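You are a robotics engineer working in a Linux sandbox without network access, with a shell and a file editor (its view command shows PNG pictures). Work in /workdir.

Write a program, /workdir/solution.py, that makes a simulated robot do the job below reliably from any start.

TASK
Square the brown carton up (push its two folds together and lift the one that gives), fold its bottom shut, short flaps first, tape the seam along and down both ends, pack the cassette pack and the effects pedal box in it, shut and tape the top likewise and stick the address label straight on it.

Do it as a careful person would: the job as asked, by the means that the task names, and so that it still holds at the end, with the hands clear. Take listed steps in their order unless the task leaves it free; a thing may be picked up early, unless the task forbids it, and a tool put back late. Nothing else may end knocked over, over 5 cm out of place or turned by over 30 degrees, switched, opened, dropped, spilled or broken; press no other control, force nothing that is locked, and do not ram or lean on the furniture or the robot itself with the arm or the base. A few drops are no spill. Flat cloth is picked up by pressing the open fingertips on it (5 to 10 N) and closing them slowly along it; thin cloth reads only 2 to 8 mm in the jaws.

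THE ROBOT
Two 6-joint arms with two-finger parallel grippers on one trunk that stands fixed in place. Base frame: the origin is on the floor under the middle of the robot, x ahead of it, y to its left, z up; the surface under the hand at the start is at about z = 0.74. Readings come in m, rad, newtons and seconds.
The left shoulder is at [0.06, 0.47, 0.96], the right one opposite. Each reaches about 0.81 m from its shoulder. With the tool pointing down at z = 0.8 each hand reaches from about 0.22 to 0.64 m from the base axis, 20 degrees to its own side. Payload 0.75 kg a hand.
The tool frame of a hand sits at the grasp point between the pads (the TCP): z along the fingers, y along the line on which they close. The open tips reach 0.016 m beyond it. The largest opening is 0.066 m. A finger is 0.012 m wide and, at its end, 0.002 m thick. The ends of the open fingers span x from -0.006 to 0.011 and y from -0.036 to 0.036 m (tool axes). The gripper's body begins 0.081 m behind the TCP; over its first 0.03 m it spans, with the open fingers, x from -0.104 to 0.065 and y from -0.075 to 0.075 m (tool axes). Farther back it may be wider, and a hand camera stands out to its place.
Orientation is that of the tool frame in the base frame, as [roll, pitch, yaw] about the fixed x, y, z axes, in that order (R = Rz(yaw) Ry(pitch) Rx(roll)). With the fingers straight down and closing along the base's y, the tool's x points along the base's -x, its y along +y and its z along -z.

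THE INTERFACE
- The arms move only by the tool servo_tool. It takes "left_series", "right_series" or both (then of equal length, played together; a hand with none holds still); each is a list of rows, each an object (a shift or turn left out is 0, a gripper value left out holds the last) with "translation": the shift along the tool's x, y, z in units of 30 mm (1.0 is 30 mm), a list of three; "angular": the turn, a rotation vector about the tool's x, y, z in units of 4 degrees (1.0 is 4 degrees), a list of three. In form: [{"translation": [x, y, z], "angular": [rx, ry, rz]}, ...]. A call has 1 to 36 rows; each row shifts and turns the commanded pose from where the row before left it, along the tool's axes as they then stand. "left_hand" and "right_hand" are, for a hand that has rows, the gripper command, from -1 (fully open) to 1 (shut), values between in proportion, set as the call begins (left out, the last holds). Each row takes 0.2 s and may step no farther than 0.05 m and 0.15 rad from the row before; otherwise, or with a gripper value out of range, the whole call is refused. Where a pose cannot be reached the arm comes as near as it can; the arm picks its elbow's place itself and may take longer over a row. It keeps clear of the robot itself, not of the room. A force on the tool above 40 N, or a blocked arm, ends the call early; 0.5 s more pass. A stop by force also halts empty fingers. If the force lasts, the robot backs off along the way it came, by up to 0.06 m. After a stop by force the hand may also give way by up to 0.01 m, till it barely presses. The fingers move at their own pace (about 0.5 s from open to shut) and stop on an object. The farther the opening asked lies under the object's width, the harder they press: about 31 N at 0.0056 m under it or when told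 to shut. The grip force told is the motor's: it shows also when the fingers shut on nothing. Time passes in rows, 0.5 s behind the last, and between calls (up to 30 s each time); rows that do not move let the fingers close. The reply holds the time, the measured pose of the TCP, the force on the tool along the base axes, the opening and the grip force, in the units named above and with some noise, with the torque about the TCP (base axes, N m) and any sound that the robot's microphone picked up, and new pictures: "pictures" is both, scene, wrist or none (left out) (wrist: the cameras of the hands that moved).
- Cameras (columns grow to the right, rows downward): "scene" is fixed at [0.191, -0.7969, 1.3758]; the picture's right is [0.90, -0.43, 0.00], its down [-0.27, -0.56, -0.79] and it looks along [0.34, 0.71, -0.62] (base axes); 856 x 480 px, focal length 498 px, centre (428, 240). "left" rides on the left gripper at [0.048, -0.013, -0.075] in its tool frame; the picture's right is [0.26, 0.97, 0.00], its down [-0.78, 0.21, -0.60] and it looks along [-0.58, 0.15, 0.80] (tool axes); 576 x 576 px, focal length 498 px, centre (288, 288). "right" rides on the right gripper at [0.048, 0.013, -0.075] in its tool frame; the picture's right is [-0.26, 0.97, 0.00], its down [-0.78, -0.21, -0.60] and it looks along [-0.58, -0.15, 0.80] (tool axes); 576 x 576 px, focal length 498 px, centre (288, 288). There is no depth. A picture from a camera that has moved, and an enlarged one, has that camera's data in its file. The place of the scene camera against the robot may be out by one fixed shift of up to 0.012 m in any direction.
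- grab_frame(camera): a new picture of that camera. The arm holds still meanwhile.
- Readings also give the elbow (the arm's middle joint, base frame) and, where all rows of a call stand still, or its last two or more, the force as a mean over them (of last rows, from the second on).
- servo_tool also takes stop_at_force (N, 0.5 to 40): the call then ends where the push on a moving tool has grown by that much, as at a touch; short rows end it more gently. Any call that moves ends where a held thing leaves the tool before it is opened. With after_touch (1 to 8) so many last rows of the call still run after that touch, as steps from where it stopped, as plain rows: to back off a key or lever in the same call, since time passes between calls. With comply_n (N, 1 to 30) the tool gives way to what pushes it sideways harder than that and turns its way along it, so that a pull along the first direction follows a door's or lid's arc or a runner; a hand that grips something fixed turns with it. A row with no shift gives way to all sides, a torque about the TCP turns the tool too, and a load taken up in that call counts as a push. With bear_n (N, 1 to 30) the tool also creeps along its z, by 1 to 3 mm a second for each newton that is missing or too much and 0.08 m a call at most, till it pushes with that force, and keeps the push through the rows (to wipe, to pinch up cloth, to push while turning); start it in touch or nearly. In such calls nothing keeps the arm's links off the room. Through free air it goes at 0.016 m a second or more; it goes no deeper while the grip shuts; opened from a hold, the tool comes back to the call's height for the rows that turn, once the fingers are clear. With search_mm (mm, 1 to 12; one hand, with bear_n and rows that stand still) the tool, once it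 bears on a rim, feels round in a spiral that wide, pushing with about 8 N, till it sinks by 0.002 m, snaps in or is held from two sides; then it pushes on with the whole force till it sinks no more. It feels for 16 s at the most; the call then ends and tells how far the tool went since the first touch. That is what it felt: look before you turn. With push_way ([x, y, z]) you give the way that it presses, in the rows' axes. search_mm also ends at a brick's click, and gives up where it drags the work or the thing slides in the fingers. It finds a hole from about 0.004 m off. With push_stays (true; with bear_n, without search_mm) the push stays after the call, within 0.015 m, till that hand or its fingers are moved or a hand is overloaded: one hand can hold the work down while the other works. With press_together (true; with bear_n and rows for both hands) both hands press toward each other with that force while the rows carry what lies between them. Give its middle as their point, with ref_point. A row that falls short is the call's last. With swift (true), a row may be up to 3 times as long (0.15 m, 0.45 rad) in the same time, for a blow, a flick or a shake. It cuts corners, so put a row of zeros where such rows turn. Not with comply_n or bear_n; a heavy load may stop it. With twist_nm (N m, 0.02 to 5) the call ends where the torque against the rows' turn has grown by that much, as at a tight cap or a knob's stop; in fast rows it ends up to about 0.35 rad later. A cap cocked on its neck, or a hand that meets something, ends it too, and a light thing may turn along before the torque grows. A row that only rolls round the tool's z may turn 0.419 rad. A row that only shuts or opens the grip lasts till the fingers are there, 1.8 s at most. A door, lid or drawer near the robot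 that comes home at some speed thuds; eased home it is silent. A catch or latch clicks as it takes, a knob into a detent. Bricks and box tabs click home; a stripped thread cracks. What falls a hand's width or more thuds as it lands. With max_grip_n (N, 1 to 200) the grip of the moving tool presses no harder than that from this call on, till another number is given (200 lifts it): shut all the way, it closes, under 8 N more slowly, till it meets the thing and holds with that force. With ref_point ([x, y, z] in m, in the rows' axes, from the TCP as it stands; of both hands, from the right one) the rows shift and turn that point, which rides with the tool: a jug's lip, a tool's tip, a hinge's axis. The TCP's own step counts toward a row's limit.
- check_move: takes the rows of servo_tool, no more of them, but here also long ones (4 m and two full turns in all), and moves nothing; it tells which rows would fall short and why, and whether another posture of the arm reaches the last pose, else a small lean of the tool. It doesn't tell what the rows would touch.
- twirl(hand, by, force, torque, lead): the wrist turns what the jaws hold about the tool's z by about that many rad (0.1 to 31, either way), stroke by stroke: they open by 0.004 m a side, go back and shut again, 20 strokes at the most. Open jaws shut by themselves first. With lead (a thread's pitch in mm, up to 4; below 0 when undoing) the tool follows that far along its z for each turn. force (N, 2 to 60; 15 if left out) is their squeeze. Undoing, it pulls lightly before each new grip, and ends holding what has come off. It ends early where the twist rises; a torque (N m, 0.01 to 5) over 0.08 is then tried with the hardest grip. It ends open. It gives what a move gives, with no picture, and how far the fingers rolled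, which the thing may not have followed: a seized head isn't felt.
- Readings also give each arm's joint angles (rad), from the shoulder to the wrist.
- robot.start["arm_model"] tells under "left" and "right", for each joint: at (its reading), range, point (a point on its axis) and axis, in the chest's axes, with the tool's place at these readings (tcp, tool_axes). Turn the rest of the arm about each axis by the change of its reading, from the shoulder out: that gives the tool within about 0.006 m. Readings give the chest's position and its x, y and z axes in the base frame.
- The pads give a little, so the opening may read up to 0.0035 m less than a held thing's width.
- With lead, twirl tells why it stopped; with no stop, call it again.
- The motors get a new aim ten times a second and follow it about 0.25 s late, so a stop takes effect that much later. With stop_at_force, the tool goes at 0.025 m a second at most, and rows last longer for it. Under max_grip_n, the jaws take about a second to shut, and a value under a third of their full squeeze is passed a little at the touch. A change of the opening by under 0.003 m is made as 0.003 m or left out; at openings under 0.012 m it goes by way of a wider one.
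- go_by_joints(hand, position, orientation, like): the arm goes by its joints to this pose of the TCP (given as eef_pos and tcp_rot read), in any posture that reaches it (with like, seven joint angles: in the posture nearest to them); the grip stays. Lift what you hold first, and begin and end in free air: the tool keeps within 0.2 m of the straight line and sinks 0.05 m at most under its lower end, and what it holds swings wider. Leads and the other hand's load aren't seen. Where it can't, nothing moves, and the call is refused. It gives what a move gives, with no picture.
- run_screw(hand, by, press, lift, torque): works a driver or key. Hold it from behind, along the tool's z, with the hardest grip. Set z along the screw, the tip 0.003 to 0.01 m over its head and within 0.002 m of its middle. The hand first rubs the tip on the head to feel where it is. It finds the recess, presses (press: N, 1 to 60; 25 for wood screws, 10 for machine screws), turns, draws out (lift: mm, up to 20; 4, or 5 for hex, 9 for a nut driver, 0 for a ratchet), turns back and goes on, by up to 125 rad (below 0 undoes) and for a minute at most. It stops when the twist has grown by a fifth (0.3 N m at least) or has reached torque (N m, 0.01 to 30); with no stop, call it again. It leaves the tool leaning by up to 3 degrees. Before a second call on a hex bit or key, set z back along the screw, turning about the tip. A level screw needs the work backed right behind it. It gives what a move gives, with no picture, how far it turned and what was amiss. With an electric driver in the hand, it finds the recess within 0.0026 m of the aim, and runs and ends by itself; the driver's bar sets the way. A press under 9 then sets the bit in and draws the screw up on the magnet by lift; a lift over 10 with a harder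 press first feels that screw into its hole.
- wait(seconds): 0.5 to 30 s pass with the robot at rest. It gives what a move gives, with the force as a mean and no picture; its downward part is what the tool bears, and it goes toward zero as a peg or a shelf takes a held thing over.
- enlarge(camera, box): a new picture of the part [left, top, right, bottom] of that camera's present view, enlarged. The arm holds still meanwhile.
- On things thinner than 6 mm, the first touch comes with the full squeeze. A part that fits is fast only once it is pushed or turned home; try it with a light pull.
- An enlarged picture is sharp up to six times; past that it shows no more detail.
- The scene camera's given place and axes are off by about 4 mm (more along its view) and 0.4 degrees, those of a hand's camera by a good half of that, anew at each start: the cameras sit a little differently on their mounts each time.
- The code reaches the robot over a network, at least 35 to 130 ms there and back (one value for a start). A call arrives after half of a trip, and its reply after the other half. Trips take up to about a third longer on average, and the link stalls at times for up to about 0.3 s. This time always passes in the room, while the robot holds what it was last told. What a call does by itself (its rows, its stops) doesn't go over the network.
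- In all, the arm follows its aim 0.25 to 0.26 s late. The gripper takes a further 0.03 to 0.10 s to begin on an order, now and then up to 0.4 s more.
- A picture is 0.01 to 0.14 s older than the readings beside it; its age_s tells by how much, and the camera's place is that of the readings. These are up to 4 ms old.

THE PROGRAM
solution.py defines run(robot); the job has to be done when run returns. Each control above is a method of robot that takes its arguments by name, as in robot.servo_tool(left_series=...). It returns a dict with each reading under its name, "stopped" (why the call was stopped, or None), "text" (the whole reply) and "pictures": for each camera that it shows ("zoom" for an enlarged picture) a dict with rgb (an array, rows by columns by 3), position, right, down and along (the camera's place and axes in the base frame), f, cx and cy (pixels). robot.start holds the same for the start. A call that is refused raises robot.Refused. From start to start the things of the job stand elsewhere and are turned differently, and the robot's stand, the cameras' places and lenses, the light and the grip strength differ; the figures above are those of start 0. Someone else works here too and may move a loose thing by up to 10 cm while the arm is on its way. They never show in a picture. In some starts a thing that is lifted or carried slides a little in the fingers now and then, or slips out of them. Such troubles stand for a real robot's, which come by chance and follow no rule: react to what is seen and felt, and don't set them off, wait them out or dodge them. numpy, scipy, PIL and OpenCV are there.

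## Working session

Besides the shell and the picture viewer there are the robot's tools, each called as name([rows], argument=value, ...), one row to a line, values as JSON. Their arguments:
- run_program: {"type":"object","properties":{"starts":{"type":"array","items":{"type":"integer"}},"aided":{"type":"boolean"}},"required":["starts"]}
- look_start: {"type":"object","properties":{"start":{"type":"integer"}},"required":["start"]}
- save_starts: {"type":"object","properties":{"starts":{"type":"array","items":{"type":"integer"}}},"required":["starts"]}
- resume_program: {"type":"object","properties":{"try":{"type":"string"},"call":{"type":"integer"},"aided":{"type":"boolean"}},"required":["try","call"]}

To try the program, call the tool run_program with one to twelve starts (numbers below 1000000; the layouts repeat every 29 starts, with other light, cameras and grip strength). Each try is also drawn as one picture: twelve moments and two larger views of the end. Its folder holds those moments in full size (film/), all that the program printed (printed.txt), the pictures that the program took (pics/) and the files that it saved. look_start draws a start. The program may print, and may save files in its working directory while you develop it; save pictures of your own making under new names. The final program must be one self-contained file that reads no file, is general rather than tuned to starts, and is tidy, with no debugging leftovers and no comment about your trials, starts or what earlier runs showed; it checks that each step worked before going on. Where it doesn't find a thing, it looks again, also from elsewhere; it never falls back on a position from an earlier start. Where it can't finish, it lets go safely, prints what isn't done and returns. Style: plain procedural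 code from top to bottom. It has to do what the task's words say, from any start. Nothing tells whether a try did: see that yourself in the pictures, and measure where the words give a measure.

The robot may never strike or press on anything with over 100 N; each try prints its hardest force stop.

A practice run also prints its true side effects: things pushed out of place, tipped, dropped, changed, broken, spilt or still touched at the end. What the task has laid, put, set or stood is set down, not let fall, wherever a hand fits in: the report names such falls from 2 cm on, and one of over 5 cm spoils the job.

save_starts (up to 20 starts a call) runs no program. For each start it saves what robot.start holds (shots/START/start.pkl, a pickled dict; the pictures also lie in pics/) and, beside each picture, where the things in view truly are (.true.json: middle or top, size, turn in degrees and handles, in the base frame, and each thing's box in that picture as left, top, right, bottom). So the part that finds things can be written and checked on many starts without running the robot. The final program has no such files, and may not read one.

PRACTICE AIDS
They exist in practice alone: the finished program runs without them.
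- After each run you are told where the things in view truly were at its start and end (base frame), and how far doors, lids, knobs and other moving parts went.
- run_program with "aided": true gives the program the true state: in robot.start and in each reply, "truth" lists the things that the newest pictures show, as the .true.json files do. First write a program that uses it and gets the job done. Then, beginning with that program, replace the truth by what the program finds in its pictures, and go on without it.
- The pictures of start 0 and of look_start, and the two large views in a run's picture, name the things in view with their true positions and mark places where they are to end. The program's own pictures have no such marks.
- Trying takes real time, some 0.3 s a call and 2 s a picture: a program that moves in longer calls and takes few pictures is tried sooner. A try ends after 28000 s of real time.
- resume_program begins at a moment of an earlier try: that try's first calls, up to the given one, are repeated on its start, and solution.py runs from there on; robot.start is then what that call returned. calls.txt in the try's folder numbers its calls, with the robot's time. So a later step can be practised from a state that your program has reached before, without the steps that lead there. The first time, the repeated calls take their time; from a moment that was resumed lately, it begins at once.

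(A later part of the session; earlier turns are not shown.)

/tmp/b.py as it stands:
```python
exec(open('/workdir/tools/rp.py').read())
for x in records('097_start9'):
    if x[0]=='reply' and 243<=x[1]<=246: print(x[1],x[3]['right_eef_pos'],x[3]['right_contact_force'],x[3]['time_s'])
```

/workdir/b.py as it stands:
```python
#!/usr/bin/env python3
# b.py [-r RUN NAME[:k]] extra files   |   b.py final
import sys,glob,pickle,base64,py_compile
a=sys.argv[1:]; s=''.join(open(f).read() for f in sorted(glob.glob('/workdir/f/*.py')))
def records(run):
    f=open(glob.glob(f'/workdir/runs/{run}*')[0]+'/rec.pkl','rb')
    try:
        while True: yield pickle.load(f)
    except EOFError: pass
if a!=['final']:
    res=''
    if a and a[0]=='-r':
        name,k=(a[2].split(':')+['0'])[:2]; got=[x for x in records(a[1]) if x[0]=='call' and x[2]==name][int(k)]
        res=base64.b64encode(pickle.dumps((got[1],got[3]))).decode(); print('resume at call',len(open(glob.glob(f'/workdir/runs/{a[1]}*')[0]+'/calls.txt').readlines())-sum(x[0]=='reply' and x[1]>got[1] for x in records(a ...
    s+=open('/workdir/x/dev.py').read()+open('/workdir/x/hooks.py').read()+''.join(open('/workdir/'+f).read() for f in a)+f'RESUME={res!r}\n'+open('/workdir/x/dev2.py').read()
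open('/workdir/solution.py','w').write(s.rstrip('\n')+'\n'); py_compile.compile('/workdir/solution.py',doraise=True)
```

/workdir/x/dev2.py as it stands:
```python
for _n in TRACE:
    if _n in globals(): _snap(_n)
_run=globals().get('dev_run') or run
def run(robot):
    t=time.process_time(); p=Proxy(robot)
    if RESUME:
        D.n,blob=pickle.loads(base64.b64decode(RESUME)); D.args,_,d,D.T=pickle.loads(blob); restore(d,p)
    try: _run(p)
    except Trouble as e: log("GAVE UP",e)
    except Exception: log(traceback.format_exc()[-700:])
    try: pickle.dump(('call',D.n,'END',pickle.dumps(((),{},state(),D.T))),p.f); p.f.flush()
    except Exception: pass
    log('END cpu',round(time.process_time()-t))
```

```bash
cd /workdir; cat f/68_pack.py f/25_move.py
```

```text
# ---------------------------------------------------------------- turning over and packing

def turn_over():
    """Both hands clamp the carton by its ends and roll it onto its taped bottom."""
    make_room(swept(working_moves(S.site)[:2]))
    pose = look_at_carton()
    keys = flip_keys(pose, S.site)
    for h, above in ((RIGHT, UP * 0.08 - S.f * 0.05), (LEFT, UP * 0.1)):
        poses = [each[:2] for each in flip_poses(h, keys)]
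        approach(h, moved(poses[0], above), *poses, grip_to=WIDE * (h == LEFT))
        move(h, poses[0], step=0.015)
    if has_moved(pose, look_at_carton()):
        raise Trouble('the carton is not where it was')
    keys = flip_keys(S.pose[CARTON], S.site)[1:]
    for h in HANDS:
        move(h, flip_poses(h, keys)[0], step=0.01)
        settle(h)
    steps = [4, 4, 6, 6] + [4] * 9 + [16, 4, 4]
    rows = [row for a, b, count in zip(keys, keys[1:], steps) for row in between([a, b], count)]
    play({h: flip_poses(h, rows[:-8]) for h in HANDS})
    play({h: flip_poses(h, rows[-8:]) for h in HANDS})
    S.rim = UPRIGHT
    note_carton(vec(*S.site, 0, 0, 0, 0, 0))
    move(LEFT, moved(aim(LEFT), S.d * 0.005 + UP * 0.05), moved(aim(LEFT), S.d * 0.04 + UP * 0.17))
    shift(RIGHT, -S.f * 0.08 - S.d * 0.02 + UP * 0.2)
    for h in HANDS:
        park(h)
    look_at_carton()


def bring_near(name):
    """Moves one of the goods, from hand to hand if need be, to where the right hand can load it from."""
    zone = site_balls(S.pose[CARTON])
    for need in (0.02, -0.03, -0.05, -0.06):
        if loading_worth(name, S.pose[name]) > need:
            return
        margin, place = new_place(name, zone, loading_worth)
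        if margin < 0.003:
            margin, place = max((margin, place), new_place(name, zone, handing_worth), key=lambda found: found[0])
        if margin < -0.008:
            break
        carry(name, place)
    raise Trouble(f'the {name} cannot be brought near the carton')


def pack(name):
    """The right hand sets one of the goods on the carton's floor."""
    look_again(name)
    recentre()
    bring_near(name)
    pick(RIGHT, name, partial(loading_grip, name), WIDE, GOODS[name][1] - 0.0015,
         [loading_grip(name, S.pose[name], LOAD_LIFT), *loading_way(name)])
    move(RIGHT, loading_grip(name, S.pose[name], 0.03), loading_grip(name, S.pose[name], LOAD_LIFT))
    look_at_carton()
    way = loading_way(name)
    move(RIGHT, way[0])
    settle(RIGHT)
    move(RIGHT, way[1], step=0.008)
    lower(RIGHT, way[2:])
    if where(RIGHT)[0][2] > way[-1][0][2] + 0.022:
        move(RIGHT, *way[1::-1], step=0.008)
        raise Trouble(f'the {name} did not go down to the floor')
    del S.held[RIGHT]
    take_up(RIGHT)
    move(RIGHT, aim(RIGHT), aim(RIGHT), grip=WIDE)
    move(RIGHT, moved(way[-1], UP * 0.04), moved(way[-1], UP * 0.19 + S.f * 0.005), step=0.012)
    park(RIGHT)
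    look_at_carton()
    if not is_packed(name):
        locate(name)
        raise Trouble(f'the {name} is not in the carton')


# ---------------------------------------------------------------- the label

def take_label():
    """The left hand peels the label off its feeder."""
    look_again(LABEL)
    S.skew = label_skew()
    way = label_way if plans(LEFT, label_way(S.pose[LABEL], S.skew)) else peeling
    reach_for(LEFT, LABEL, lambda pose: way(pose, S.skew), 0.03)
    _, before, on, *peel, lifted = peeling(S.pose[LABEL], S.skew)
    move(LEFT, before, step=0.01)
    settle(LEFT)
    move(LEFT, on, step=0.005)
    grip(LEFT, 0)
    move(LEFT, *peel, step=0.005)
    move(LEFT, lifted)
    if is_on_feeder():
        raise Trouble('the label is still on its feeder')
    look_at_carton()
    bring(LEFT, *(laying(*key, S.skew) for key in LAY))


def is_on_feeder():
    """Whether the scene camera shows the label on its feeder."""
    view = close_up(S.things[LABEL][0][0], 0.16)
    sheet = placed(grid(np.linspace(-0.05, 0.01, 7), np.linspace(-0.03, 0.03, 7), [FEEDER_TOP]), S.pose[LABEL])
    held = behind_balls(view.p, sheet, (where(LEFT)[0] - heading(S.pose[LABEL][2]) * 0.06)[None], 0.07)
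    seen = sheet[visible(view, sheet, np.zeros((0, 4, 3)), LABEL) & ~held]
    return len(seen) > 10 and sample(colours(view)['white'], project(view, seen)).mean() > 0.5


def stick_label():
    """The left hand lays the label on, and the right one presses it down."""
    settle(LEFT)
    move(LEFT, *(laying(*key, S.skew) for key in LAY[1:]), step=0.005)
    approach(RIGHT, dabbing(-0.05, 0.06), dabbing(-0.045, 0), dabbing(0.05, 0), grip_to=0.04)
    dab(-0.045, False)
    move(LEFT, laying(0.043, 0.016, S.skew), grip=0.012)
    move(LEFT, laying(0.05, 0.018, S.skew), laying(0.11, 0.018, S.skew), step=0.004)
    move(LEFT, laying(0.17, 0.08, S.skew), step=0.012)
    park(LEFT)
    for s in (-0.02, 0.005, 0.028, 0.05):
        dab(s)
    move(RIGHT, dabbing(0.05, 0.08))
    park(RIGHT)


def dab(s, lift=True):
    if S.force[RIGHT].any():
        shift(RIGHT, UP * 0.012, step=0.006)
    move(RIGHT, dabbing(s, 0.012), step=0.012)
    move(RIGHT, dabbing(s, 0), (*dabbing(s, 0), -UP * 8), step=0.005)
    if lift:
        move(RIGHT, dabbing(s, 0), dabbing(s, 0.012), step=0.006)


def label_on_carton():
    """The label's place along and across the carton's top, and its angle to the seam."""
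    def shape(pose):
        return [part + UP * (S.rim + TOP - FEEDER_TOP) for part in shape_of(LABEL)(pose)]

    pose = look_at_carton()
    view, _ = sight_of(patch(np.linspace(-0.06, 0.06, 7), np.linspace(-0.07, 0, 5), [TOP]), UP)
    guesses = [vec(*on_carton(s, LABEL_SIDE, 0)[:2], pose[2] + by) for s in (-0.015, 0, 0.015) for by in (-10, 0, 10)]
    label, _, quality = best_fit([view], shape, guesses, (0.008, 0.008, 5), CARTON)
    sheet = placed(grid(np.linspace(-0.05, 0.05, 7), (-0.033, 0.033), [S.rim + TOP]), label)
    if quality < GOOD_FIT or sample(colours(view)['white'], project(view, sheet)).mean() < 0.3:
        raise Trouble('the label is not on the carton')
    middle = at_height(label, S.rim) - S.c
    return middle @ S.d, middle @ S.f, label[2] - pose[2]


# ---------------------------------------------------------------- moving
# A pose is (position, axes) or (position, axes, force that the hand is to exert).

PLAY = vec(2.4, 8.2, 6.8, 2.7, 3.8, 3.5) / 1000      # how far friction keeps each joint behind its aim
SAG = vec(0, 3.6, 1.9, 12.5, 4.8, 20) / 1000         # give per N m of the arm's own weight
STIFFNESS = vec(260, 285, 300, 48, 90, 12)
NO_FORCE = np.zeros(3)
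FULL_SQUEEZE = 200


def joint_signs(h):
    return vec(SIDE[h], 1, 1, SIDE[h], 1, SIDE[h])


def read_pose(h):
    return vec(S.reply[h + '_eef_pos']), Rotation.from_euler('xyz', S.reply[h + '_tcp_rot']).as_matrix()


def take_readings(reply):
    """Notes where the arms are. The coarse joint readings are refined with the pose reading."""
    S.reply = reply
    S.heard += reply.get('heard') or ''
    for h in HANDS:
        q = vec(reply[h + '_joint angles'])[[0, 1, 3, 4, 5, 6]] * joint_signs(h)
        (p, R), (p0, R0), J = read_pose(h), tool_pose(h, q), jacobian(h, q)
        miss = np.r_[p - p0, rotvec(R @ R0.T)]
        S.q[h] = q + J.T @ np.linalg.solve(J @ J.T + np.diag([0.003] * 3 + [0.1] * 3), miss) + S.offset[h]
        S.width[h] = reply[h + '_width']


def where(h):
    return tool_pose(h, S.q[h])


def aim(h):
    return tool_pose(h, S.goal[h])


def aim_here(h):
    """Starts afresh from where the arm has got to, as the robot does after a stop."""
    S.goal[h], S.way[h], S.trim[h], S.bend[h] = S.q[h], np.zeros(6), np.zeros(6), np.zeros(6)
    S.sent[h] = tool_pose(h, command(h, S.q[h], NO_FORCE))


def command(h, q, force):
    """The posture to ask for, so that the soft joints rest at q while the hand exerts the force."""
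    elbow, wrist = links(h, q)[2:]
    outward = heading(np.degrees(q[0]))
    upper, fore = (elbow - SHOULDER[h]) @ outward, (wrist - elbow) @ outward
    own = torques(h, q, UP * 7.85, vec(-0.008, 0, -0.11)) - vec(0, 10.8 * upper + 3.4 * fore, 3.4 * fore, 0, 0, 0)
    push = torques(h, q, force, S.contact[h])
    load = torques(h, q, UP * S.load[h][0], S.load[h][1])
    bend = push / STIFFNESS
    S.way[h] = np.clip(S.way[h] + (q - S.goal[h] + 0.15 * (bend - S.bend[h])) / 0.0015, -1, 1)
    S.goal[h], S.bend[h], S.force[h] = q, bend, force
    play = PLAY + vec(0, 0.00155 * abs(own + push + load)[1], 0, 0, 0, 0)
    return q - S.offset[h] + S.trim[h] + SAG * own + bend + load / STIFFNESS + play * S.way[h]


def line(a, b, step, spin, count=1):
    """The poses after a, up to b, at most a step and a spin (degrees) apart."""
    (p, R, F), (p2, R2, F2) = (*a, NO_FORCE)[:3], (*b, NO_FORCE)[:3]
    w = rotvec(R.T @ R2)
    count = int(np.ceil(max(count, norm(p2 - p) / step, np.degrees(norm(w)) / spin, norm(F2 - F) / 2.5)))
    return [(p + (p2 - p) * t, R @ rot(w * t), F + (F2 - F) * t) for t in np.arange(1, count + 1) / count]


def through(poses, step=0.02, spin=6):
    return [pose for a, b in zip(poses, poses[1:]) for pose in line(a, b, step, spin)]


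def path(h, *poses, step=0.02, spin=6):
    """The rows from the hand's present aim through the poses."""
    return through([(*aim(h), S.force[h]), *poses], step, spin)


def check_grips():
    for h in HANDS:
        if S.width[h] < 0.5 * S.gripped[h]:
            S.gripped[h] = 0
            raise Trouble(f'something slipped out of the {h} hand')


def was_stopped():
    """Tells whether the last call ended early for a harmless reason. Any other reason is trouble."""
    stopped = S.reply['stopped']
    for h in HANDS if stopped else ():
        aim_here(h)
    check_grips()
    if stopped and 'left the tool' not in stopped:
        raise Trouble('a hand met something')
    return bool(stopped)


def as_row(a, b):
    return {'translation': (a[1].T @ (b[0] - a[0]) / 0.03).tolist(),
            'angular': (np.degrees(rotvec(a[1].T @ b[1])) / 4).tolist()}


def play(paths, grips=None, tries=6, **options):
    """Plays lists of poses, one list a hand, together. grips gives openings to go to."""
    count = max(len(poses) for poses in paths.values())
    paths = {h: poses + poses[-1:] * (count - len(poses)) for h, poses in paths.items()}
    plans = {h: follow(h, S.goal[h], poses) for h, poses in paths.items()}
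    if any(plan is None for plan in plans.values()) or not tries:
        raise Trouble('a pose cannot be reached')
    resting = {h: [(*aim(h), S.force[h])] * count for h in HANDS}
    sent, steps = {h: [S.sent[h]] for h in paths}, []
    for k in range(count):
        asked = {h: tool_pose(h, command(h, plans[h][k], (*paths[h][k], NO_FORCE)[2])) for h in paths}
        parts = max(len(line(sent[h][-1], asked[h], 0.048, 8.3)) for h in paths)
        steps += [k] * parts
        for h in paths:
            sent[h] += [pose[:2] for pose in line(sent[h][-1], asked[h], 0.048, 8.3, parts)]
            S.sent[h] = sent[h][-1]
    hands = {h + '_hand': float(np.clip(1 - 2 * width / WIDE, -1, 1)) for h, width in (grips or {}).items()}
    S.gripped.update({h: 0 for h in grips or {}})
    for k in range(0, len(steps), 36):
        rows = {h + '_series': list(map(as_row, sent[h][k:k + 36], sent[h][k + 1:])) for h in paths}
        take_readings(S.robot.servo_tool(**rows, **hands, **options))
        short = dict(re.findall(r'(left|right) hand out of reach.*?row (\d+)', S.reply['text']))
        if short and not S.reply['stopped']:
            row = k + min(map(int, short.values()))
            return fall_short({h: sent[h][row - (h in short):] for h in paths}, {h: plans[h][steps[row - 1]] for h in paths})
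        if was_stopped():
            row = re.search(r'row (\d+)', S.reply['stopped'])
            done = steps[min(k + int(row[1]) - 1, len(steps) - 1) if row else k]
            rest = {h: poses[done:done + 1] + poses[done:] for h, poses in (resting | paths).items()}
            return play(rest, grips, tries - 1)


def fall_short(rest, goals):
    """The robot has ended a move at the first of these poses. That will do if the last one is near."""
    for h, poses in rest.items():
        S.sent[h], S.goal[h] = poses[0], goals[h]
    check_grips()
    if max(norm(poses[-1][0] - poses[0][0]) for poses in rest.values()) > 0.016:
        raise Trouble('a pose cannot be reached')


def move(h, *poses, step=0.02, spin=6, grip=None):
    play({h: path(h, *poses, step=step, spin=spin)}, None if grip is None else {h: grip})


def shift(h, by, step=0.02, grip=None):
    p, R = aim(h)
    move(h, (p + by, R), step=step, grip=grip)


def grip(h, width, squeeze=FULL_SQUEEZE):
    play({h: [(*aim(h), S.force[h])] * 2}, {h: width}, max_grip_n=squeeze)


def press(h, force):
    move(h, (*aim(h), force))


def lag(h):
    """How far the point with which the hand works stays behind its aim."""
    (p, R), (p2, R2) = aim(h), where(h)
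    return p - p2 + (R - R2) @ S.contact[h]


def feel(h, pose, force, most=0.015):
    """Presses on the surface that should be at the pose, and tells how far off it really is."""
    way, off = unit(force), np.zeros(3)
    while norm(off) < most:
        move(h, (pose[0] + off, pose[1], force), step=0.005)
        miss = lag(h) @ way
        off = off - way * miss
        if miss > -0.002:
            break
    if norm(off) > most:
        raise Trouble(f'the {h} hand did not meet what it felt for')
    move(h, (pose[0] + off, pose[1], force))
    return off


def poised(point, R, x=0.0, y=0.0):
    """The pose that puts the fingertips (or a point beside them) at a place."""
    return point - R @ vec(x, y, TIP), R


def moved(pose, by):
    return (pose[0] + by, *pose[1:])


def turned(pose, point, axis, angle):
    Q = turn(axis, angle)
    return (point + Q @ (pose[0] - point), Q @ pose[1], *pose[2:])


def settle(h, tolerance=0.0015):
    """In free air: corrects what friction has left of the last move."""
    play({h: [aim(h)] * 2})
    for _ in range(3):
        if norm(lag(h)) < tolerance:
            return
        miss = S.goal[h] - S.q[h]
        S.trim[h] = S.trim[h] + np.where(miss * S.way[h] > 0, np.clip(miss, -0.015, 0.015), 0)
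        S.way[h] = np.where(np.abs(miss) > 0.002, np.sign(miss), S.way[h])
        play({h: [aim(h)] * 4})


def skim(h, poses):
    """Leads the hand closely over a surface, and corrects its height after each short step."""
    sunk = 0
    for pose in poses:
        move(h, moved(pose, UP * sunk), step=0.004)
        sunk = lag(h)[2]


def pause(seconds):
    take_readings(S.robot.wait(seconds=seconds))


def hop(h, q, splits=4):
    """One move by the joints. A move that the robot refuses is made in two halves."""
    asked = command(h, q, NO_FORCE)
    p, R = S.sent[h] = tool_pose(h, asked)
    try:
        take_readings(S.robot.go_by_joints(hand=h, position=p.tolist(),
                                           orientation=Rotation.from_matrix(R).as_euler('xyz').tolist(),
                                           like=np.insert(asked * joint_signs(h), 2, 0).tolist()))
    except S.robot.Refused:
        aim_here(h)
        if not splits:
            raise Trouble(f'the {h} arm would not take a posture')
        hop(h, (S.q[h] + q) / 2, splits - 1)
        hop(h, q, splits - 1)
    was_stopped()


def travel(h, goal):
    """Takes the arm to a posture through free air."""
    way = route(h, goal)
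    if way is None:
        raise Trouble(f'there is no free way for the {h} arm')
    for end in way:
        start = S.q[h]
        aim_here(h)
        for q in np.linspace(start, end, 2 + int(np.max(np.abs(end - start) / vec(0.7, 0.5, 0.6, 1.6, 1, 3))))[1:]:
            hop(h, q)


def is_smooth(plan):
    return plan is not None and np.abs(np.diff(plan, axis=0)).max(initial=0) < 0.6


def plans(h, poses):
    """The arrays of postures, one for each way of bending the wrist, that lead through the poses."""
    rows = [poses[0]] + through(poses, 0.03, 8)
    found = [follow(h, q, rows) for q in postures(h, *poses[0][:2])]
    return [q for q in found if is_smooth(q)]


def ease(h, plan):
    """How far a plan stays from the joint limits and from the stretched wrist."""
    return min(slack(h, plan), np.abs(plan[:, 4]).min() + 0.15, 0.35)


def approach(h, *poses, grip_to=None):
    """Travels to the first pose, in a posture from which the hand can go on through the others."""
    options = plans(h, poses)
    if not options:
        raise Trouble(f'a place is out of reach of the {h} hand')
    if grip_to is not None:
        grip(h, grip_to)
    travel(h, max(options, key=lambda q: ease(h, q) - 0.02 * np.abs(q[0] - S.q[h]).sum())[0])


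def bring(h, *poses):
    """Like approach, but in a straight line where that can be done."""
    first = path(h, poses[0])
    plan = follow(h, S.goal[h], first + through(poses))
    if is_smooth(plan) and clearance(h, plan[:len(first)]).min() > 0.012:
        move(h, poses[0], spin=4)
    else:
        approach(h, *poses)


def take_up(h, balls=(), weight=0.0, middle=NO_FORCE):
    """Notes what the hand carries (in tool axes), or that it carries nothing."""
    S.gripped[h] = S.width[h] if weight else 0
    S.carried[h], S.load[h], S.contact[h] = vec(balls).reshape(-1, 4), (weight, middle), vec(0, 0, TIP)


def in_tool(h, balls):
    p, R = where(h)
    return np.column_stack([(balls[:, :3] - p) @ R, balls[:, 3]])
```

```bash
cd /workdir; cat f/62_square.py f/64_fold.py
```

```text
# ---------------------------------------------------------------- squaring the carton up

def lay_out():
    """Clears the table's middle, and slides the flat carton to where both hands can open it."""
    for _ in range(6):
        start, place = S.pose[CARTON], squaring_place()
        make_room(np.vstack([swept(squaring_moves(place) + working_moves(S.site)), site_balls(S.site),
                             lying_balls(place, (100, 120, 140)), sliding_balls(start, place)]))
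        if place is start:
            return
        twist = dragging_roll(start, place)[1]
        _, *way = reach_for(RIGHT, CARTON, lambda pose: dragging_way(pose, place, twist), WIDE)
        move(RIGHT, dragging(S.pose[CARTON], twist, 0.012), way[0], step=0.006)
        move(RIGHT, *way[1:], step=0.013, spin=3)
        move(RIGHT, dragging(place, twist), dragging(place, twist, 0.07), step=0.015)
        note(CARTON, place)
        look_again(CARTON, RIGHT)
        if norm((S.pose[CARTON] - place) * vec(1, 1, 0.002)) < 0.008:
            return


def pin_lower_flap():
    """The left fingertips go in between the carton's layers and hold the lower one down."""
    _, table, _ = reach_for(LEFT, CARTON, lambda pose: squaring_moves(pose)[0][2], 0)
    pose = S.pose[CARTON]
    move(LEFT, moved(table, UP * 0.01), step=0.01)
    off = feel(LEFT, table, -UP * 4)
    move(LEFT, moved(pinning(pose, -0.014, 0.009), off), moved(pinning(pose, -0.01, 0.0062), off), step=0.003)
    settle(LEFT, 0.001)
    move(LEFT, moved(pinning(pose, 0.003, 0.0062), off), moved(pinning(pose, 0.009, 0.003), off), step=0.003)
    press(LEFT, -UP * 7)


def opening_angle(expected):
    """How far the lying carton is open, or None if it does not look open."""
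    view, spread = close_up(at_height(S.pose[CARTON], TABLE + 0.07), 0.25), vec(0.004, 0.004, 2, 4)
    guesses = [vec(*S.pose[CARTON][:3], expected + by) for by in (-20, -10, 0, 10, 20) if expected + by > 15]
    pose, _, quality = best_fit([view], lying, guesses, spread, CARTON)
    if quality < GOOD_FIT or pose[3] < 15:
        return None
    note_carton(pose)
    return pose[3]


def lift_fold():
    """The right hand gets under fold C, and pushes it toward fold A and up."""
    pose = S.pose[CARTON]
    start = max(pose[3] - 15, 0) if len(pose) > 3 else 0
    hover, beside = moved(lifting(pose, start, 0.17), UP * 0.05), lifting(pose, start, 0.17)
    if start:
        hover = moved(beside, heading(pose[2]) * 0.05)
    approach(RIGHT, hover, beside, *lifting_arc(pose, start, 145), grip_to=WIDE)
    if start:
        return move(RIGHT, beside, lifting(pose, start), step=0.012)
    look_again(CARTON, RIGHT)
    pose, S.contact[RIGHT] = S.pose[CARTON], vec(0, -0.034, TIP)
    move(RIGHT, moved(lifting(pose, 0, 0.165), UP * 0.01), step=0.01)
    off = feel(RIGHT, lifting(pose, 0, 0.165), -UP * 4)
    skim(RIGHT, [moved(lifting(pose, 0, radius), off + UP * 0.0017) for radius in np.linspace(0.165, 0.137, 6)])
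    move(RIGHT, *lifting_arc(pose, 0, 55), step=0.006)
    take_up(RIGHT)
    if opening_angle(50) is None:
        move(RIGHT, *lifting_arc(pose, 55, 0), beside, hover, step=0.01)
        raise Trouble('the carton did not open')


def square_up():
    """Opens the carton, and folds it over so far that it springs back to a right angle."""
    if len(S.pose[CARTON]) == 3:
        lay_out()
        park(RIGHT)
    elif S.pose[CARTON][3] > 88:
        return
    pin_lower_flap()
    lift_fold()
    angle = S.pose[CARTON][3]
    for _ in range(8):
        pose = S.pose[CARTON]
        move(RIGHT, *lifting_arc(pose, angle - 5, S.over_fold), step=0.012)
        pause(10)
        back = S.over_fold - 72
        move(RIGHT, *lifting_arc(pose, S.over_fold, back), step=0.012)
        angle = opening_angle(S.over_fold - 48)
        if angle is None:
            raise Trouble('the carton got away from the hands')
        if angle > 88.5:
            break
        S.over_fold = min(S.over_fold + max(0.65 * (90 - angle), 1.2), 150)
    shift(RIGHT, heading(pose[2]) * 0.07 + UP * 0.02)
    move(LEFT, pinning(pose, 0.008, 0.008), pinning(pose, -0.025, 0.035), step=0.008)
    draw_out(LEFT)
    park(LEFT)
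    if abs(look_at_carton()[3] - 90) > 6:
        raise Trouble('the carton does not stay square')


def stand_up():
    """Stands the squared carton on its top flaps."""
    if len(S.pose[CARTON]) > 4:
        return
    poses = reach_for(RIGHT, CARTON, lambda pose: raising(pose, S.site), WIDE * 0.7)
    move(RIGHT, *poses[1:3], step=0.015)
    settle(RIGHT)
    move(RIGHT, poses[3], step=0.008)
    close_on(RIGHT, 'carton', 0.003, 0.0025)
    shear = 90 - S.pose[CARTON][3]
    move(RIGHT, *poses[4:-1], step=0.015, spin=4)
    settle(RIGHT)
    move(RIGHT, poses[-1], step=0.005)
    S.rim = BOTTOM_UP
    note_carton(vec(*S.site, shear, 0, 0, 0, 0))
    leave_wall()
    look_at_carton(RIGHT)


# ---------------------------------------------------------------- folding the flaps

def pinch_wall(wall):
    def poses_at(pose):
        return [astride(wall, z, pose[wall]) for z in (0.11, 0.09, 0.05, -0.007)]

    _, over, *down = reach_for(RIGHT, CARTON, poses_at, 0.04)
    move(RIGHT, over)
    settle(RIGHT)
    move(RIGHT, *down, step=0.015)
    close_on(RIGHT, 'carton', 0.003, 0.0025)


def leave_wall():
    press(RIGHT, NO_FORCE)
    grip(RIGHT, 0.033)
    p, R = aim(RIGHT)
    move(RIGHT, (p + UP * 0.057, R), (p + UP * 0.117, frame(lean(R[:, 0], 12), R[:, 0])), step=0.015)


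def recentre():
    """Slides the open carton back to its site."""
    pose = S.pose[CARTON].copy()
    by = vec(*(S.site - pose[:3])[:2], wrap(S.site[2] - pose[2]))
    if norm(by * vec(1, 1, 0.002)) < 0.012:
        return
    pinch_wall(NEAR)
    note_carton(vec(*S.site, *pose[3:]))
    move(RIGHT, moved(aim(RIGHT), UP * 0.006), astride(NEAR, -0.001), astride(NEAR, -0.007), step=0.005, spin=2)
    leave_wall()
    look_at_carton(RIGHT)


def fold_end_a():
    """Creases the short flap at end A against its wall, so that it stays down. The right hand holds end B."""
    if S.pose[CARTON][END_A] > 70:
        return
    recentre()
    pinch_wall(END_B)
    press(RIGHT, -UP * 10)
    approach(LEFT, *(creasing(*key) for key in CREASE), grip_to=WIDE)
    move(LEFT, creasing(*CREASE[1]))
    settle(LEFT)
    move(LEFT, *(creasing(*key) for key in between(CREASE[1:], 4)))
    for opening in (0.052, 0.04, 0.028, 0.016):
        grip(LEFT, opening)
        move(LEFT, creasing(0.93 * opening - 0.002, -0.032, 22, opening))
    pause(12)
    out = [(0.016, -0.032, 22), (0.045, -0.03, 22), (0.04, 0.03, 25), (0, 0.06, 35), (-0.05, 0.09, 40)]
    move(LEFT, *(creasing(*key, 0.055) for key in between(out, 3)), grip=0.055)
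    if look_at_carton(LEFT, expect={END_A: 95})[END_A] < 70:
        raise Trouble('a short flap does not stay down')


def take_flap(flap):
    """The left hand pinches a long flap."""
    def poses_at(pose):
        return [pinching(flap, -0.05, 0.075), pinching(flap, -0.012, 0.064), *swinging(flap, pose[flap], SWING)]

    _, before, on, *_ = reach_for(LEFT, CARTON, poses_at, 0.04)
    move(LEFT, before)
    settle(LEFT)
    move(LEFT, on, step=0.01)
    close_on(LEFT, 'flap', 0.003, 0.0025)


def swing(flap, start, end):
    move(LEFT, *((*pose, -UP * 6) for pose in swinging(flap, start, end)), spin=4)


def leave_flap(flap):
    pause(8)
    swing(flap, SWING, 48)
    press(LEFT, NO_FORCE)
    move(LEFT, aim(LEFT), aim(LEFT), grip=0.018)
    shift(LEFT, -aim(LEFT)[1][:, 2] * 0.075, step=0.012)
    if look_at_carton(LEFT, expect={flap: 45, END_B: 87})[flap] < 34:
        raise Trouble('a long flap springs back too far')


def fold_end_b():
    """The right hand holds the short flap at end B down while the left one folds the far flap over it."""
    if min(S.pose[CARTON][[FAR, END_B]]) > 34:
        return
    take_flap(FAR)
    swing(FAR, S.pose[CARTON][FAR], 0)
    if S.force[RIGHT].any():
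        leave_wall()
    approach(RIGHT, *(poking(*key) for key in POKE), grip_to=0)
    move(RIGHT, poking(*POKE[1]))
    settle(RIGHT)
    move(RIGHT, *(poking(*key) for key in between(POKE[1:], 4)))
    swing(FAR, 0, 45)
    move(RIGHT, *(poking(*key) for key in between(POKE[-1:] + UNPOKE, 3)))
    shift(RIGHT, -S.d * 0.04 - S.f * 0.05 + UP * 0.04)
    swing(FAR, 45, SWING)
    park(RIGHT)
    leave_flap(FAR)
    if S.pose[CARTON][END_B] < 34:
        raise Trouble('a short flap came up again')


def fold_near_flap():
    take_flap(NEAR)
    swing(NEAR, S.pose[CARTON][NEAR], SWING)
    leave_flap(NEAR)


def hold_shut():
    """The left hand presses both long flaps down."""
    reach_for(LEFT, CARTON, lambda pose: [holding(0.11, 0.1), holding(0.06, 0.065), holding(0.06, 0)], WIDE)
    move(LEFT, holding(0.06, 0.065))
    settle(LEFT)
    move(LEFT, holding(0.06, 0.015), step=0.008)
    move(LEFT, (*holding(0.06, 0), -UP * 15), step=0.004, grip=0.05)
    S.way_out[LEFT] = [holding(0.06, 0), holding(0.06, 0.065), holding(0.11, 0.1)]
    pose = look_at_carton(expect=None if is_taped() else {NEAR: 88, FAR: 88})
    if lag(LEFT)[2] < -0.012 or min(pose[[NEAR, FAR]]) < 60:
        raise Trouble('the long flaps do not lie flat')
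    note_carton(vec(*pose[:4], 90, 90, 90, 90))


def fold_flaps():
    attempt(fold_end_a)
    attempt(fold_end_b)
    attempt(fold_near_flap)
```

```bash
cd /workdir; ./b.py; mkdir -p bak/06 && cp f/* bak/06/
```

```text
(no output)
```

run_program(starts=[35,37,39,40,41,33], aided=true)

```text
start 35: the program ran to its end; ended at 1343 s after 777 calls; force stops 0; side effects: none; picture: runs/120_start35/film.png
truly, at the start (base frame, m): brown carton middle [0.44, -0.155, 0.742], turned -90.0 degrees; cassette pack middle [0.44, 0.187, 0.775], turned -109.0 degrees; brown carton inside top [0.395, -0.155, 0.818], turned -90.0 degrees; effects pedal box middle [0.302, 0.141, 0.764], turned 91.0 degrees; address label middle [0.57, 0.14, 0.815], turned -90.0 degrees; brown carton left bottom flap middle [0.355, -0.125, 0.748], turned to 0.0 degrees (shut 90.0, open 0.0); brown carton front bottom flap middle [0.351, -0.155, 0.742], turned to 0.0 degrees (shut 90.0, open 0.0); brown carton left wall middle [0.44, -0.125, 0.748], turned to 2.0 degrees (shut 90.0, open 0.0); brown carton back bottom flap middle [0.351, -0.305, 0.751], turned to 0.0 degrees (shut 90.0, open 0.0); brown carton back wall middle [0.44, -0.305, 0.751], turned to 178.0 degrees (shut 90.0, open 0.0); brown carton left top flap middle [0.525, -0.125, 0.748], turned to 0.0 degrees (shut 90.0, open 0.0); brown carton front top flap middle [0.529, -0.155, 0.742], turned to 0.0 degrees (shut 90.0, open 0.0); brown carton back top flap middle [0.529, -0.305, 0.751], turned to 0.0 degrees (shut 90.0, open 0.0); label feeder middle [0.596, 0.14, 0.777], turned -90.0 degrees
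truly, at the end (base frame, m): brown carton middle [0.379, -0.199, 0.792], turned 125.0 degrees; address label middle [0.416, -0.176, 0.845], turned -144.0 degrees; red tape gun middle [0.489, -0.589, 0.769], turned 8.0 degrees
truly, parts that move: brown carton left bottom flap turns from 90 (shut) to 0 (open) degrees: 0 at the start, 0 to 109.1 on the way, 89.7 at the end; brown carton front bottom flap turns from 90 (shut) to 0 (open) degrees: 0 at the start, -0.4 to 90.3 on the way, 90 at the end; brown carton left wall turns from 90 (shut) to 0 (open) degrees: 2 at the start, 2 to 133.9 on the way, 89.2 at the end; brown carton back bottom flap turns from 90 (shut) to 0 (open) degrees: 0 at the start, -0.2 to 90.4 on the way, 90 at the end; brown carton back wall turns from 90 (shut) to 0 (open) degrees: 178 at the start, 46.1 to 178 on the way, 90.8 at the end; brown carton left top flap turns from 90 (shut) to 0 (open) degrees: 0 at the start, 0 to 110.2 on the way, 90 at the end; brown carton front top flap turns from 90 (shut) to 0 (open) degrees: 0 at the start, -0.5 to 90.4 on the way, 90.3 at the end; brown carton back top flap turns from 90 (shut) to 0 (open) degrees: 0 at the start, -0.5 to 90.3 on the way, 90.2 at the end
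The carton is packed, taped and labelled.

start 37: the program ran to its end; ended at 1286 s after 756 calls; force stops 0; side effects: none; picture: runs/120_start37/film.png
truly, at the start (base frame, m): brown carton middle [0.371, -0.123, 0.742], turned -81.0 degrees; cassette pack middle [0.369, 0.166, 0.775], turned -6.0 degrees; brown carton inside top [0.327, -0.131, 0.818], turned -81.0 degrees; effects pedal box middle [0.447, 0.066, 0.764], turned 152.0 degrees; address label middle [0.631, 0.093, 0.815], turned -85.0 degrees; brown carton left bottom flap middle [0.283, -0.107, 0.748], turned to 0.0 degrees (shut 90.0, open 0.0); brown carton front bottom flap middle [0.284, -0.138, 0.742], turned to 0.0 degrees (shut 90.0, open 0.0); brown carton left wall middle [0.367, -0.094, 0.748], turned to 2.0 degrees (shut 90.0, open 0.0); brown carton back bottom flap middle [0.308, -0.286, 0.751], turned to 0.0 degrees (shut 90.0, open 0.0); brown carton back wall middle [0.395, -0.271, 0.751], turned to 178.0 degrees (shut 90.0, open 0.0); brown carton left top flap middle [0.45, -0.08, 0.748], turned to 0.0 degrees (shut 90.0, open 0.0); brown carton front top flap middle [0.459, -0.109, 0.742], turned to 0.0 degrees (shut 90.0, open 0.0); brown carton back top flap middle [0.483, -0.257, 0.751], turned to 0.0 degrees (shut 90.0, open 0.0); label feeder middle [0.656, 0.095, 0.777], turned -85.0 degrees
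truly, at the end (base frame, m): brown carton middle [0.39, -0.2, 0.792], turned 126.0 degrees; address label middle [0.425, -0.176, 0.845], turned -143.0 degrees; red tape gun middle [0.492, -0.559, 0.769], turned -1.0 degrees
truly, parts that move: brown carton left bottom flap turns from 90 (shut) to 0 (open) degrees: 0 at the start, 0 to 109.3 on the way, 89.7 at the end; brown carton front bottom flap turns from 90 (shut) to 0 (open) degrees: 0 at the start, 0 to 90.3 on the way, 90 at the end; brown carton left wall turns from 90 (shut) to 0 (open) degrees: 2 at the start, 2 to 132.9 on the way, 89.4 at the end; brown carton back bottom flap turns from 90 (shut) to 0 (open) degrees: 0 at the start, -0.3 to 90.3 on the way, 90 at the end; brown carton back wall turns from 90 (shut) to 0 (open) degrees: 178 at the start, 47.1 to 178 on the way, 90.6 at the end; brown carton left top flap turns from 90 (shut) to 0 (open) degrees: 0 at the start, -0.1 to 107.1 on the way, 89.9 at the end; brown carton front top flap turns from 90 (shut) to 0 (open) degrees: 0 at the start, -0.3 to 90.3 on the way, 90.3 at the end; brown carton back top flap turns from 90 (shut) to 0 (open) degrees: 0 at the start, -0.2 to 90.3 on the way, 90.2 at the end
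The carton is packed, taped and labelled.

start 39: the program ran to its end; ended at 1414 s after 800 calls; force stops 0; side effects: none; picture: runs/120_start39/film.png
truly, at the start (base frame, m): brown carton middle [0.513, -0.158, 0.742], turned -105.0 degrees; cassette pack middle [0.523, 0.018, 0.775], turned 8.0 degrees; brown carton inside top [0.469, -0.146, 0.818], turned -105.0 degrees; effects pedal box middle [0.352, 0.065, 0.764], turned -62.0 degrees; address label middle [0.511, 0.137, 0.815], turned -55.0 degrees; brown carton back bottom flap middle [0.389, -0.28, 0.751], turned to 0.0 degrees (shut 90.0, open 0.0); brown carton front bottom flap middle [0.427, -0.135, 0.742], turned to 0.0 degrees (shut 90.0, open 0.0); brown carton left bottom flap middle [0.438, -0.107, 0.748], turned to 0.0 degrees (shut 90.0, open 0.0); brown carton back wall middle [0.475, -0.303, 0.751], turned to 178.0 degrees (shut 90.0, open 0.0); brown carton left wall middle [0.52, -0.129, 0.748], turned to 2.0 degrees (shut 90.0, open 0.0); brown carton back top flap middle [0.56, -0.325, 0.751], turned to 0.0 degrees (shut 90.0, open 0.0); brown carton front top flap middle [0.598, -0.18, 0.742], turned to 0.0 degrees (shut 90.0, open 0.0); brown carton left top flap middle [0.602, -0.15, 0.748], turned to 0.0 degrees (shut 90.0, open 0.0); label feeder middle [0.532, 0.152, 0.777], turned -55.0 degrees
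truly, at the end (base frame, m): brown carton middle [0.387, -0.198, 0.792], turned 128.0 degrees; address label middle [0.423, -0.173, 0.845], turned -142.0 degrees; red tape gun middle [0.49, -0.594, 0.769], turned 31.0 degrees; brown carton front top flap middle [0.417, -0.175, 0.843], turned to 90.3 degrees (shut 90.0, open 0.0); brown carton left top flap middle [0.488, -0.205, 0.839], turned to 89.9 degrees (shut 90.0, open 0.0); brown carton left wall middle [0.512, -0.235, 0.792], turned to 89.1 degrees (shut 90.0, open 0.0); label feeder middle [0.532, 0.152, 0.777], turned -55.0 degrees
truly, parts that move: brown carton back bottom flap turns from 90 (shut) to 0 (open) degrees: 0 at the start, 0 to 90.4 on the way, 90 at the end; brown carton front bottom flap turns from 90 (shut) to 0 (open) degrees: 0 at the start, -0.5 to 90.3 on the way, 90 at the end; brown carton left bottom flap turns from 90 (shut) to 0 (open) degrees: 0 at the start, -0.3 to 107.5 on the way, 89.7 at the end; brown carton back wall turns from 90 (shut) to 0 (open) degrees: 178 at the start, 47.1 to 178 on the way, 90.9 at the end; brown carton left wall turns from 90 (shut) to 0 (open) degrees: 2 at the start, 2 to 132.9 on the way, 89.1 at the end; brown carton back top flap turns from 90 (shut) to 0 (open) degrees: 0 at the start, -0.8 to 90.4 on the way, 90.2 at the end; brown carton front top flap turns from 90 (shut) to 0 (open) degrees: 0 at the start, 0 to 90.3 on the way, 90.3 at the end; brown carton left top flap turns from 90 (shut) to 0 (open) degrees: 0 at the start, 0 to 105.3 on the way, 89.9 at the end
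Trying again, since the effects pedal box is not where it was.
The carton is packed, taped and labelled.

start 40: the program ran to its end; ended at 777 s after 435 calls; force stops 4, the hardest at 48 N; side effects: post gun is still touched; post gun does not stay where it was left; picture: runs/120_start40/film.png
truly, at the start (base frame, m): brown carton middle [0.488, -0.128, 0.742], turned -95.0 degrees; cassette pack middle [0.454, 0.301, 0.775], turned -125.0 degrees; brown carton inside top [0.443, -0.125, 0.818], turned -95.0 degrees; effects pedal box middle [0.369, 0.112, 0.764], turned -106.0 degrees; address label middle [0.62, 0.24, 0.815], turned -90.0 degrees; brown carton left bottom flap middle [0.405, -0.092, 0.748], turned to 0.0 degrees (shut 90.0, open 0.0); brown carton front bottom flap middle [0.399, -0.121, 0.742], turned to 0.0 degrees (shut 90.0, open 0.0); brown carton back bottom flap middle [0.387, -0.271, 0.751], turned to 0.0 degrees (shut 90.0, open 0.0); brown carton left wall middle [0.49, -0.098, 0.748], turned to 2.0 degrees (shut 90.0, open 0.0); brown carton back wall middle [0.476, -0.278, 0.751], turned to 178.0 degrees (shut 90.0, open 0.0); brown carton left top flap middle [0.575, -0.105, 0.748], turned to 0.0 degrees (shut 90.0, open 0.0); brown carton front top flap middle [0.576, -0.135, 0.742], turned to 0.0 degrees (shut 90.0, open 0.0); brown carton back top flap middle [0.564, -0.285, 0.751], turned to 0.0 degrees (shut 90.0, open 0.0); label feeder middle [0.646, 0.24, 0.777], turned -90.0 degrees
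truly, at the end (base frame, m): brown carton middle [0.502, -0.103, 0.866], turned 128.0 degrees; cassette pack middle [0.454, 0.301, 0.775], turned -125.0 degrees; brown carton inside top [0.441, -0.15, 0.911], turned 128.0 degrees; effects pedal box middle [0.396, 0.147, 0.764], turned -175.0 degrees; address label middle [0.62, 0.24, 0.815], turned -90.0 degrees; red tape gun middle [0.293, 0.086, 0.855], turned -148.0 degrees; brown carton right bottom flap middle [0.396, -0.093, 0.906], turned to 100.3 degrees (shut 90.0, open 0.0); brown carton front bottom flap middle [0.472, -0.126, 0.917], turned to 90.3 degrees (shut 90.0, open 0.0); brown carton right wall middle [0.374, -0.063, 0.866], turned to 87.7 degrees (shut 90.0, open 0.0); brown carton back bottom flap middle [0.407, -0.169, 0.917], turned to 90.3 degrees (shut 90.0, open 0.0); brown carton left bottom flap middle [0.482, -0.201, 0.913], turned to 90.0 degrees (shut 90.0, open 0.0); brown carton front top flap middle [0.502, -0.103, 0.778], turned to 0.6 degrees (shut 90.0, open 0.0); brown carton back wall middle [0.377, -0.192, 0.866], turned to 92.3 degrees (shut 90.0, open 0.0); brown carton left wall middle [0.505, -0.232, 0.866], turned to 87.7 degrees (shut 90.0, open 0.0); brown carton back top flap middle [0.377, -0.192, 0.778], turned to 0.8 degrees (shut 90.0, open 0.0); brown carton left top flap middle [0.505, -0.232, 0.782], turned to -0.0 degrees (shut 90.0, open 0.0)
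truly, parts that move: brown carton left bottom flap turns from 90 (shut) to 0 (open) degrees: 0 at the start, 0 to 109.1 on the way, 90 at the end; brown carton front bottom flap turns from 90 (shut) to 0 (open) degrees: 0 at the start, -0.4 to 90.4 on the way, 90.3 at the end; brown carton back bottom flap turns from 90 (shut) to 0 (open) degrees: 0 at the start, 0 to 90.3 on the way, 90.3 at the end; brown carton left wall turns from 90 (shut) to 0 (open) degrees: 2 at the start, 2 to 135 on the way, 87.7 at the end; brown carton back wall turns from 90 (shut) to 0 (open) degrees: 178 at the start, 45 to 178 on the way, 92.3 at the end; brown carton left top flap turns from 90 (shut) to 0 (open) degrees: 0 at the start, 0 to 0 on the way, -0 at the end; brown carton front top flap turns from 90 (shut) to 0 (open) degrees: 0 at the start, -0.2 to 0.7 on the way, 0.6 at the end; brown carton back top flap turns from 90 (shut) to 0 (open) degrees: 0 at the start, -0.2 to 1 on the way, 0.8 at the end
Trying again, since the effects pedal box is not where it was.
Trying again, since something slipped out of the left hand.
Trying again, since the effects pedal box is not where it was.
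Trying again, since a hand met something.
Stopped, since a hand met something. Not done: shutting and taping the bottom, packing the goods, shutting and taping the top, sticking the label on.
The hands are not clear yet, since a hand met something.
The hands are not clear yet, since a hand met something.
The hands are not clear yet, since a hand met something.

start 41: the program ran to its end; ended at 1366 s after 785 calls; force stops 0; side effects: none; picture: runs/120_start41/film.png
truly, at the start (base frame, m): brown carton middle [0.419, -0.112, 0.742], turned -75.0 degrees; cassette pack middle [0.459, 0.176, 0.775], turned 92.0 degrees; brown carton inside top [0.376, -0.124, 0.818], turned -75.0 degrees; effects pedal box middle [0.334, 0.178, 0.764], turned -115.0 degrees; address label middle [0.615, 0.141, 0.815], turned -105.0 degrees; brown carton left bottom flap middle [0.329, -0.105, 0.748], turned to 0.0 degrees (shut 90.0, open 0.0); brown carton front bottom flap middle [0.333, -0.135, 0.742], turned to 0.0 degrees (shut 90.0, open 0.0); brown carton left wall middle [0.411, -0.083, 0.748], turned to 2.0 degrees (shut 90.0, open 0.0); brown carton back bottom flap middle [0.371, -0.28, 0.751], turned to 0.0 degrees (shut 90.0, open 0.0); brown carton back wall middle [0.457, -0.258, 0.751], turned to 178.0 degrees (shut 90.0, open 0.0); brown carton left top flap middle [0.494, -0.062, 0.748], turned to 0.0 degrees (shut 90.0, open 0.0); brown carton front top flap middle [0.505, -0.09, 0.742], turned to 0.0 degrees (shut 90.0, open 0.0); label feeder middle [0.64, 0.134, 0.777], turned -105.0 degrees; brown carton back top flap middle [0.543, -0.235, 0.751], turned to 0.0 degrees (shut 90.0, open 0.0)
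truly, at the end (base frame, m): brown carton middle [0.395, -0.189, 0.792], turned 128.0 degrees; address label middle [0.429, -0.161, 0.845], turned -141.0 degrees; brown carton front top flap middle [0.425, -0.166, 0.843], turned to 90.2 degrees (shut 90.0, open 0.0); brown carton left top flap middle [0.497, -0.195, 0.839], turned to 89.9 degrees (shut 90.0, open 0.0); red tape gun middle [0.57, -0.532, 0.769], turned 15.0 degrees; brown carton left wall middle [0.521, -0.224, 0.792], turned to 89.1 degrees (shut 90.0, open 0.0)
truly, parts that move: brown carton left bottom flap turns from 90 (shut) to 0 (open) degrees: 0 at the start, 0 to 99.2 on the way, 89.7 at the end; brown carton front bottom flap turns from 90 (shut) to 0 (open) degrees: 0 at the start, -1 to 90.3 on the way, 90 at the end; brown carton left wall turns from 90 (shut) to 0 (open) degrees: 2 at the start, 2 to 132.4 on the way, 89.1 at the end; brown carton back bottom flap turns from 90 (shut) to 0 (open) degrees: 0 at the start, 0 to 90.4 on the way, 90 at the end; brown carton back wall turns from 90 (shut) to 0 (open) degrees: 178 at the start, 47.6 to 178 on the way, 90.9 at the end; brown carton left top flap turns from 90 (shut) to 0 (open) degrees: 0 at the start, 0 to 99.7 on the way, 89.9 at the end; brown carton front top flap turns from 90 (shut) to 0 (open) degrees: 0 at the start, -0.1 to 90.3 on the way, 90.2 at the end; brown carton back top flap turns from 90 (shut) to 0 (open) degrees: 0 at the start, -0.4 to 90.3 on the way, 90.2 at the end
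The carton is packed, taped and labelled.

start 33: the program ran to its end; ended at 1379 s after 798 calls; force stops 0; side effects: none; picture: runs/120_start33/film.png
truly, at the start (base frame, m): brown carton middle [0.427, -0.138, 0.742], turned -103.0 degrees; cassette pack middle [0.43, 0.088, 0.775], turned -136.0 degrees; brown carton inside top [0.384, -0.128, 0.818], turned -103.0 degrees; effects pedal box middle [0.428, 0.238, 0.764], turned -176.0 degrees; address label middle [0.633, 0.138, 0.815], turned -89.0 degrees; brown carton left bottom flap middle [0.351, -0.09, 0.748], turned to 0.0 degrees (shut 90.0, open 0.0); brown carton front bottom flap middle [0.341, -0.118, 0.742], turned to 0.0 degrees (shut 90.0, open 0.0); brown carton back bottom flap middle [0.307, -0.264, 0.751], turned to 0.0 degrees (shut 90.0, open 0.0); brown carton left wall middle [0.434, -0.109, 0.748], turned to 2.0 degrees (shut 90.0, open 0.0); brown carton back wall middle [0.394, -0.284, 0.751], turned to 178.0 degrees (shut 90.0, open 0.0); brown carton left top flap middle [0.517, -0.128, 0.748], turned to 0.0 degrees (shut 90.0, open 0.0); brown carton front top flap middle [0.514, -0.158, 0.742], turned to 0.0 degrees (shut 90.0, open 0.0); brown carton back top flap middle [0.48, -0.304, 0.751], turned to 0.0 degrees (shut 90.0, open 0.0); label feeder middle [0.659, 0.139, 0.777], turned -89.0 degrees
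truly, at the end (base frame, m): brown carton middle [0.391, -0.192, 0.792], turned 129.0 degrees; address label middle [0.423, -0.166, 0.845], turned -140.0 degrees; red tape gun middle [0.536, -0.499, 0.769], turned 35.0 degrees
truly, parts that move: brown carton left bottom flap turns from 90 (shut) to 0 (open) degrees: 0 at the start, -0.1 to 105.9 on the way, 89.7 at the end; brown carton front bottom flap turns from 90 (shut) to 0 (open) degrees: 0 at the start, -0.7 to 90.4 on the way, 90 at the end; brown carton back bottom flap turns from 90 (shut) to 0 (open) degrees: 0 at the start, -0.1 to 90.4 on the way, 90 at the end; brown carton left wall turns from 90 (shut) to 0 (open) degrees: 2 at the start, 2 to 134.9 on the way, 89.2 at the end; brown carton back wall turns from 90 (shut) to 0 (open) degrees: 178 at the start, 45.1 to 178 on the way, 90.8 at the end; brown carton left top flap turns from 90 (shut) to 0 (open) degrees: 0 at the start, -0.5 to 104.5 on the way, 89.9 at the end; brown carton front top flap turns from 90 (shut) to 0 (open) degrees: 0 at the start, -1.6 to 90.4 on the way, 90.3 at the end; brown carton back top flap turns from 90 (shut) to 0 (open) degrees: 0 at the start, -0.3 to 90.3 on the way, 90.2 at the end
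Trying again, since the right hand missed the cassette pack.
The carton is packed, taped and labelled.
```

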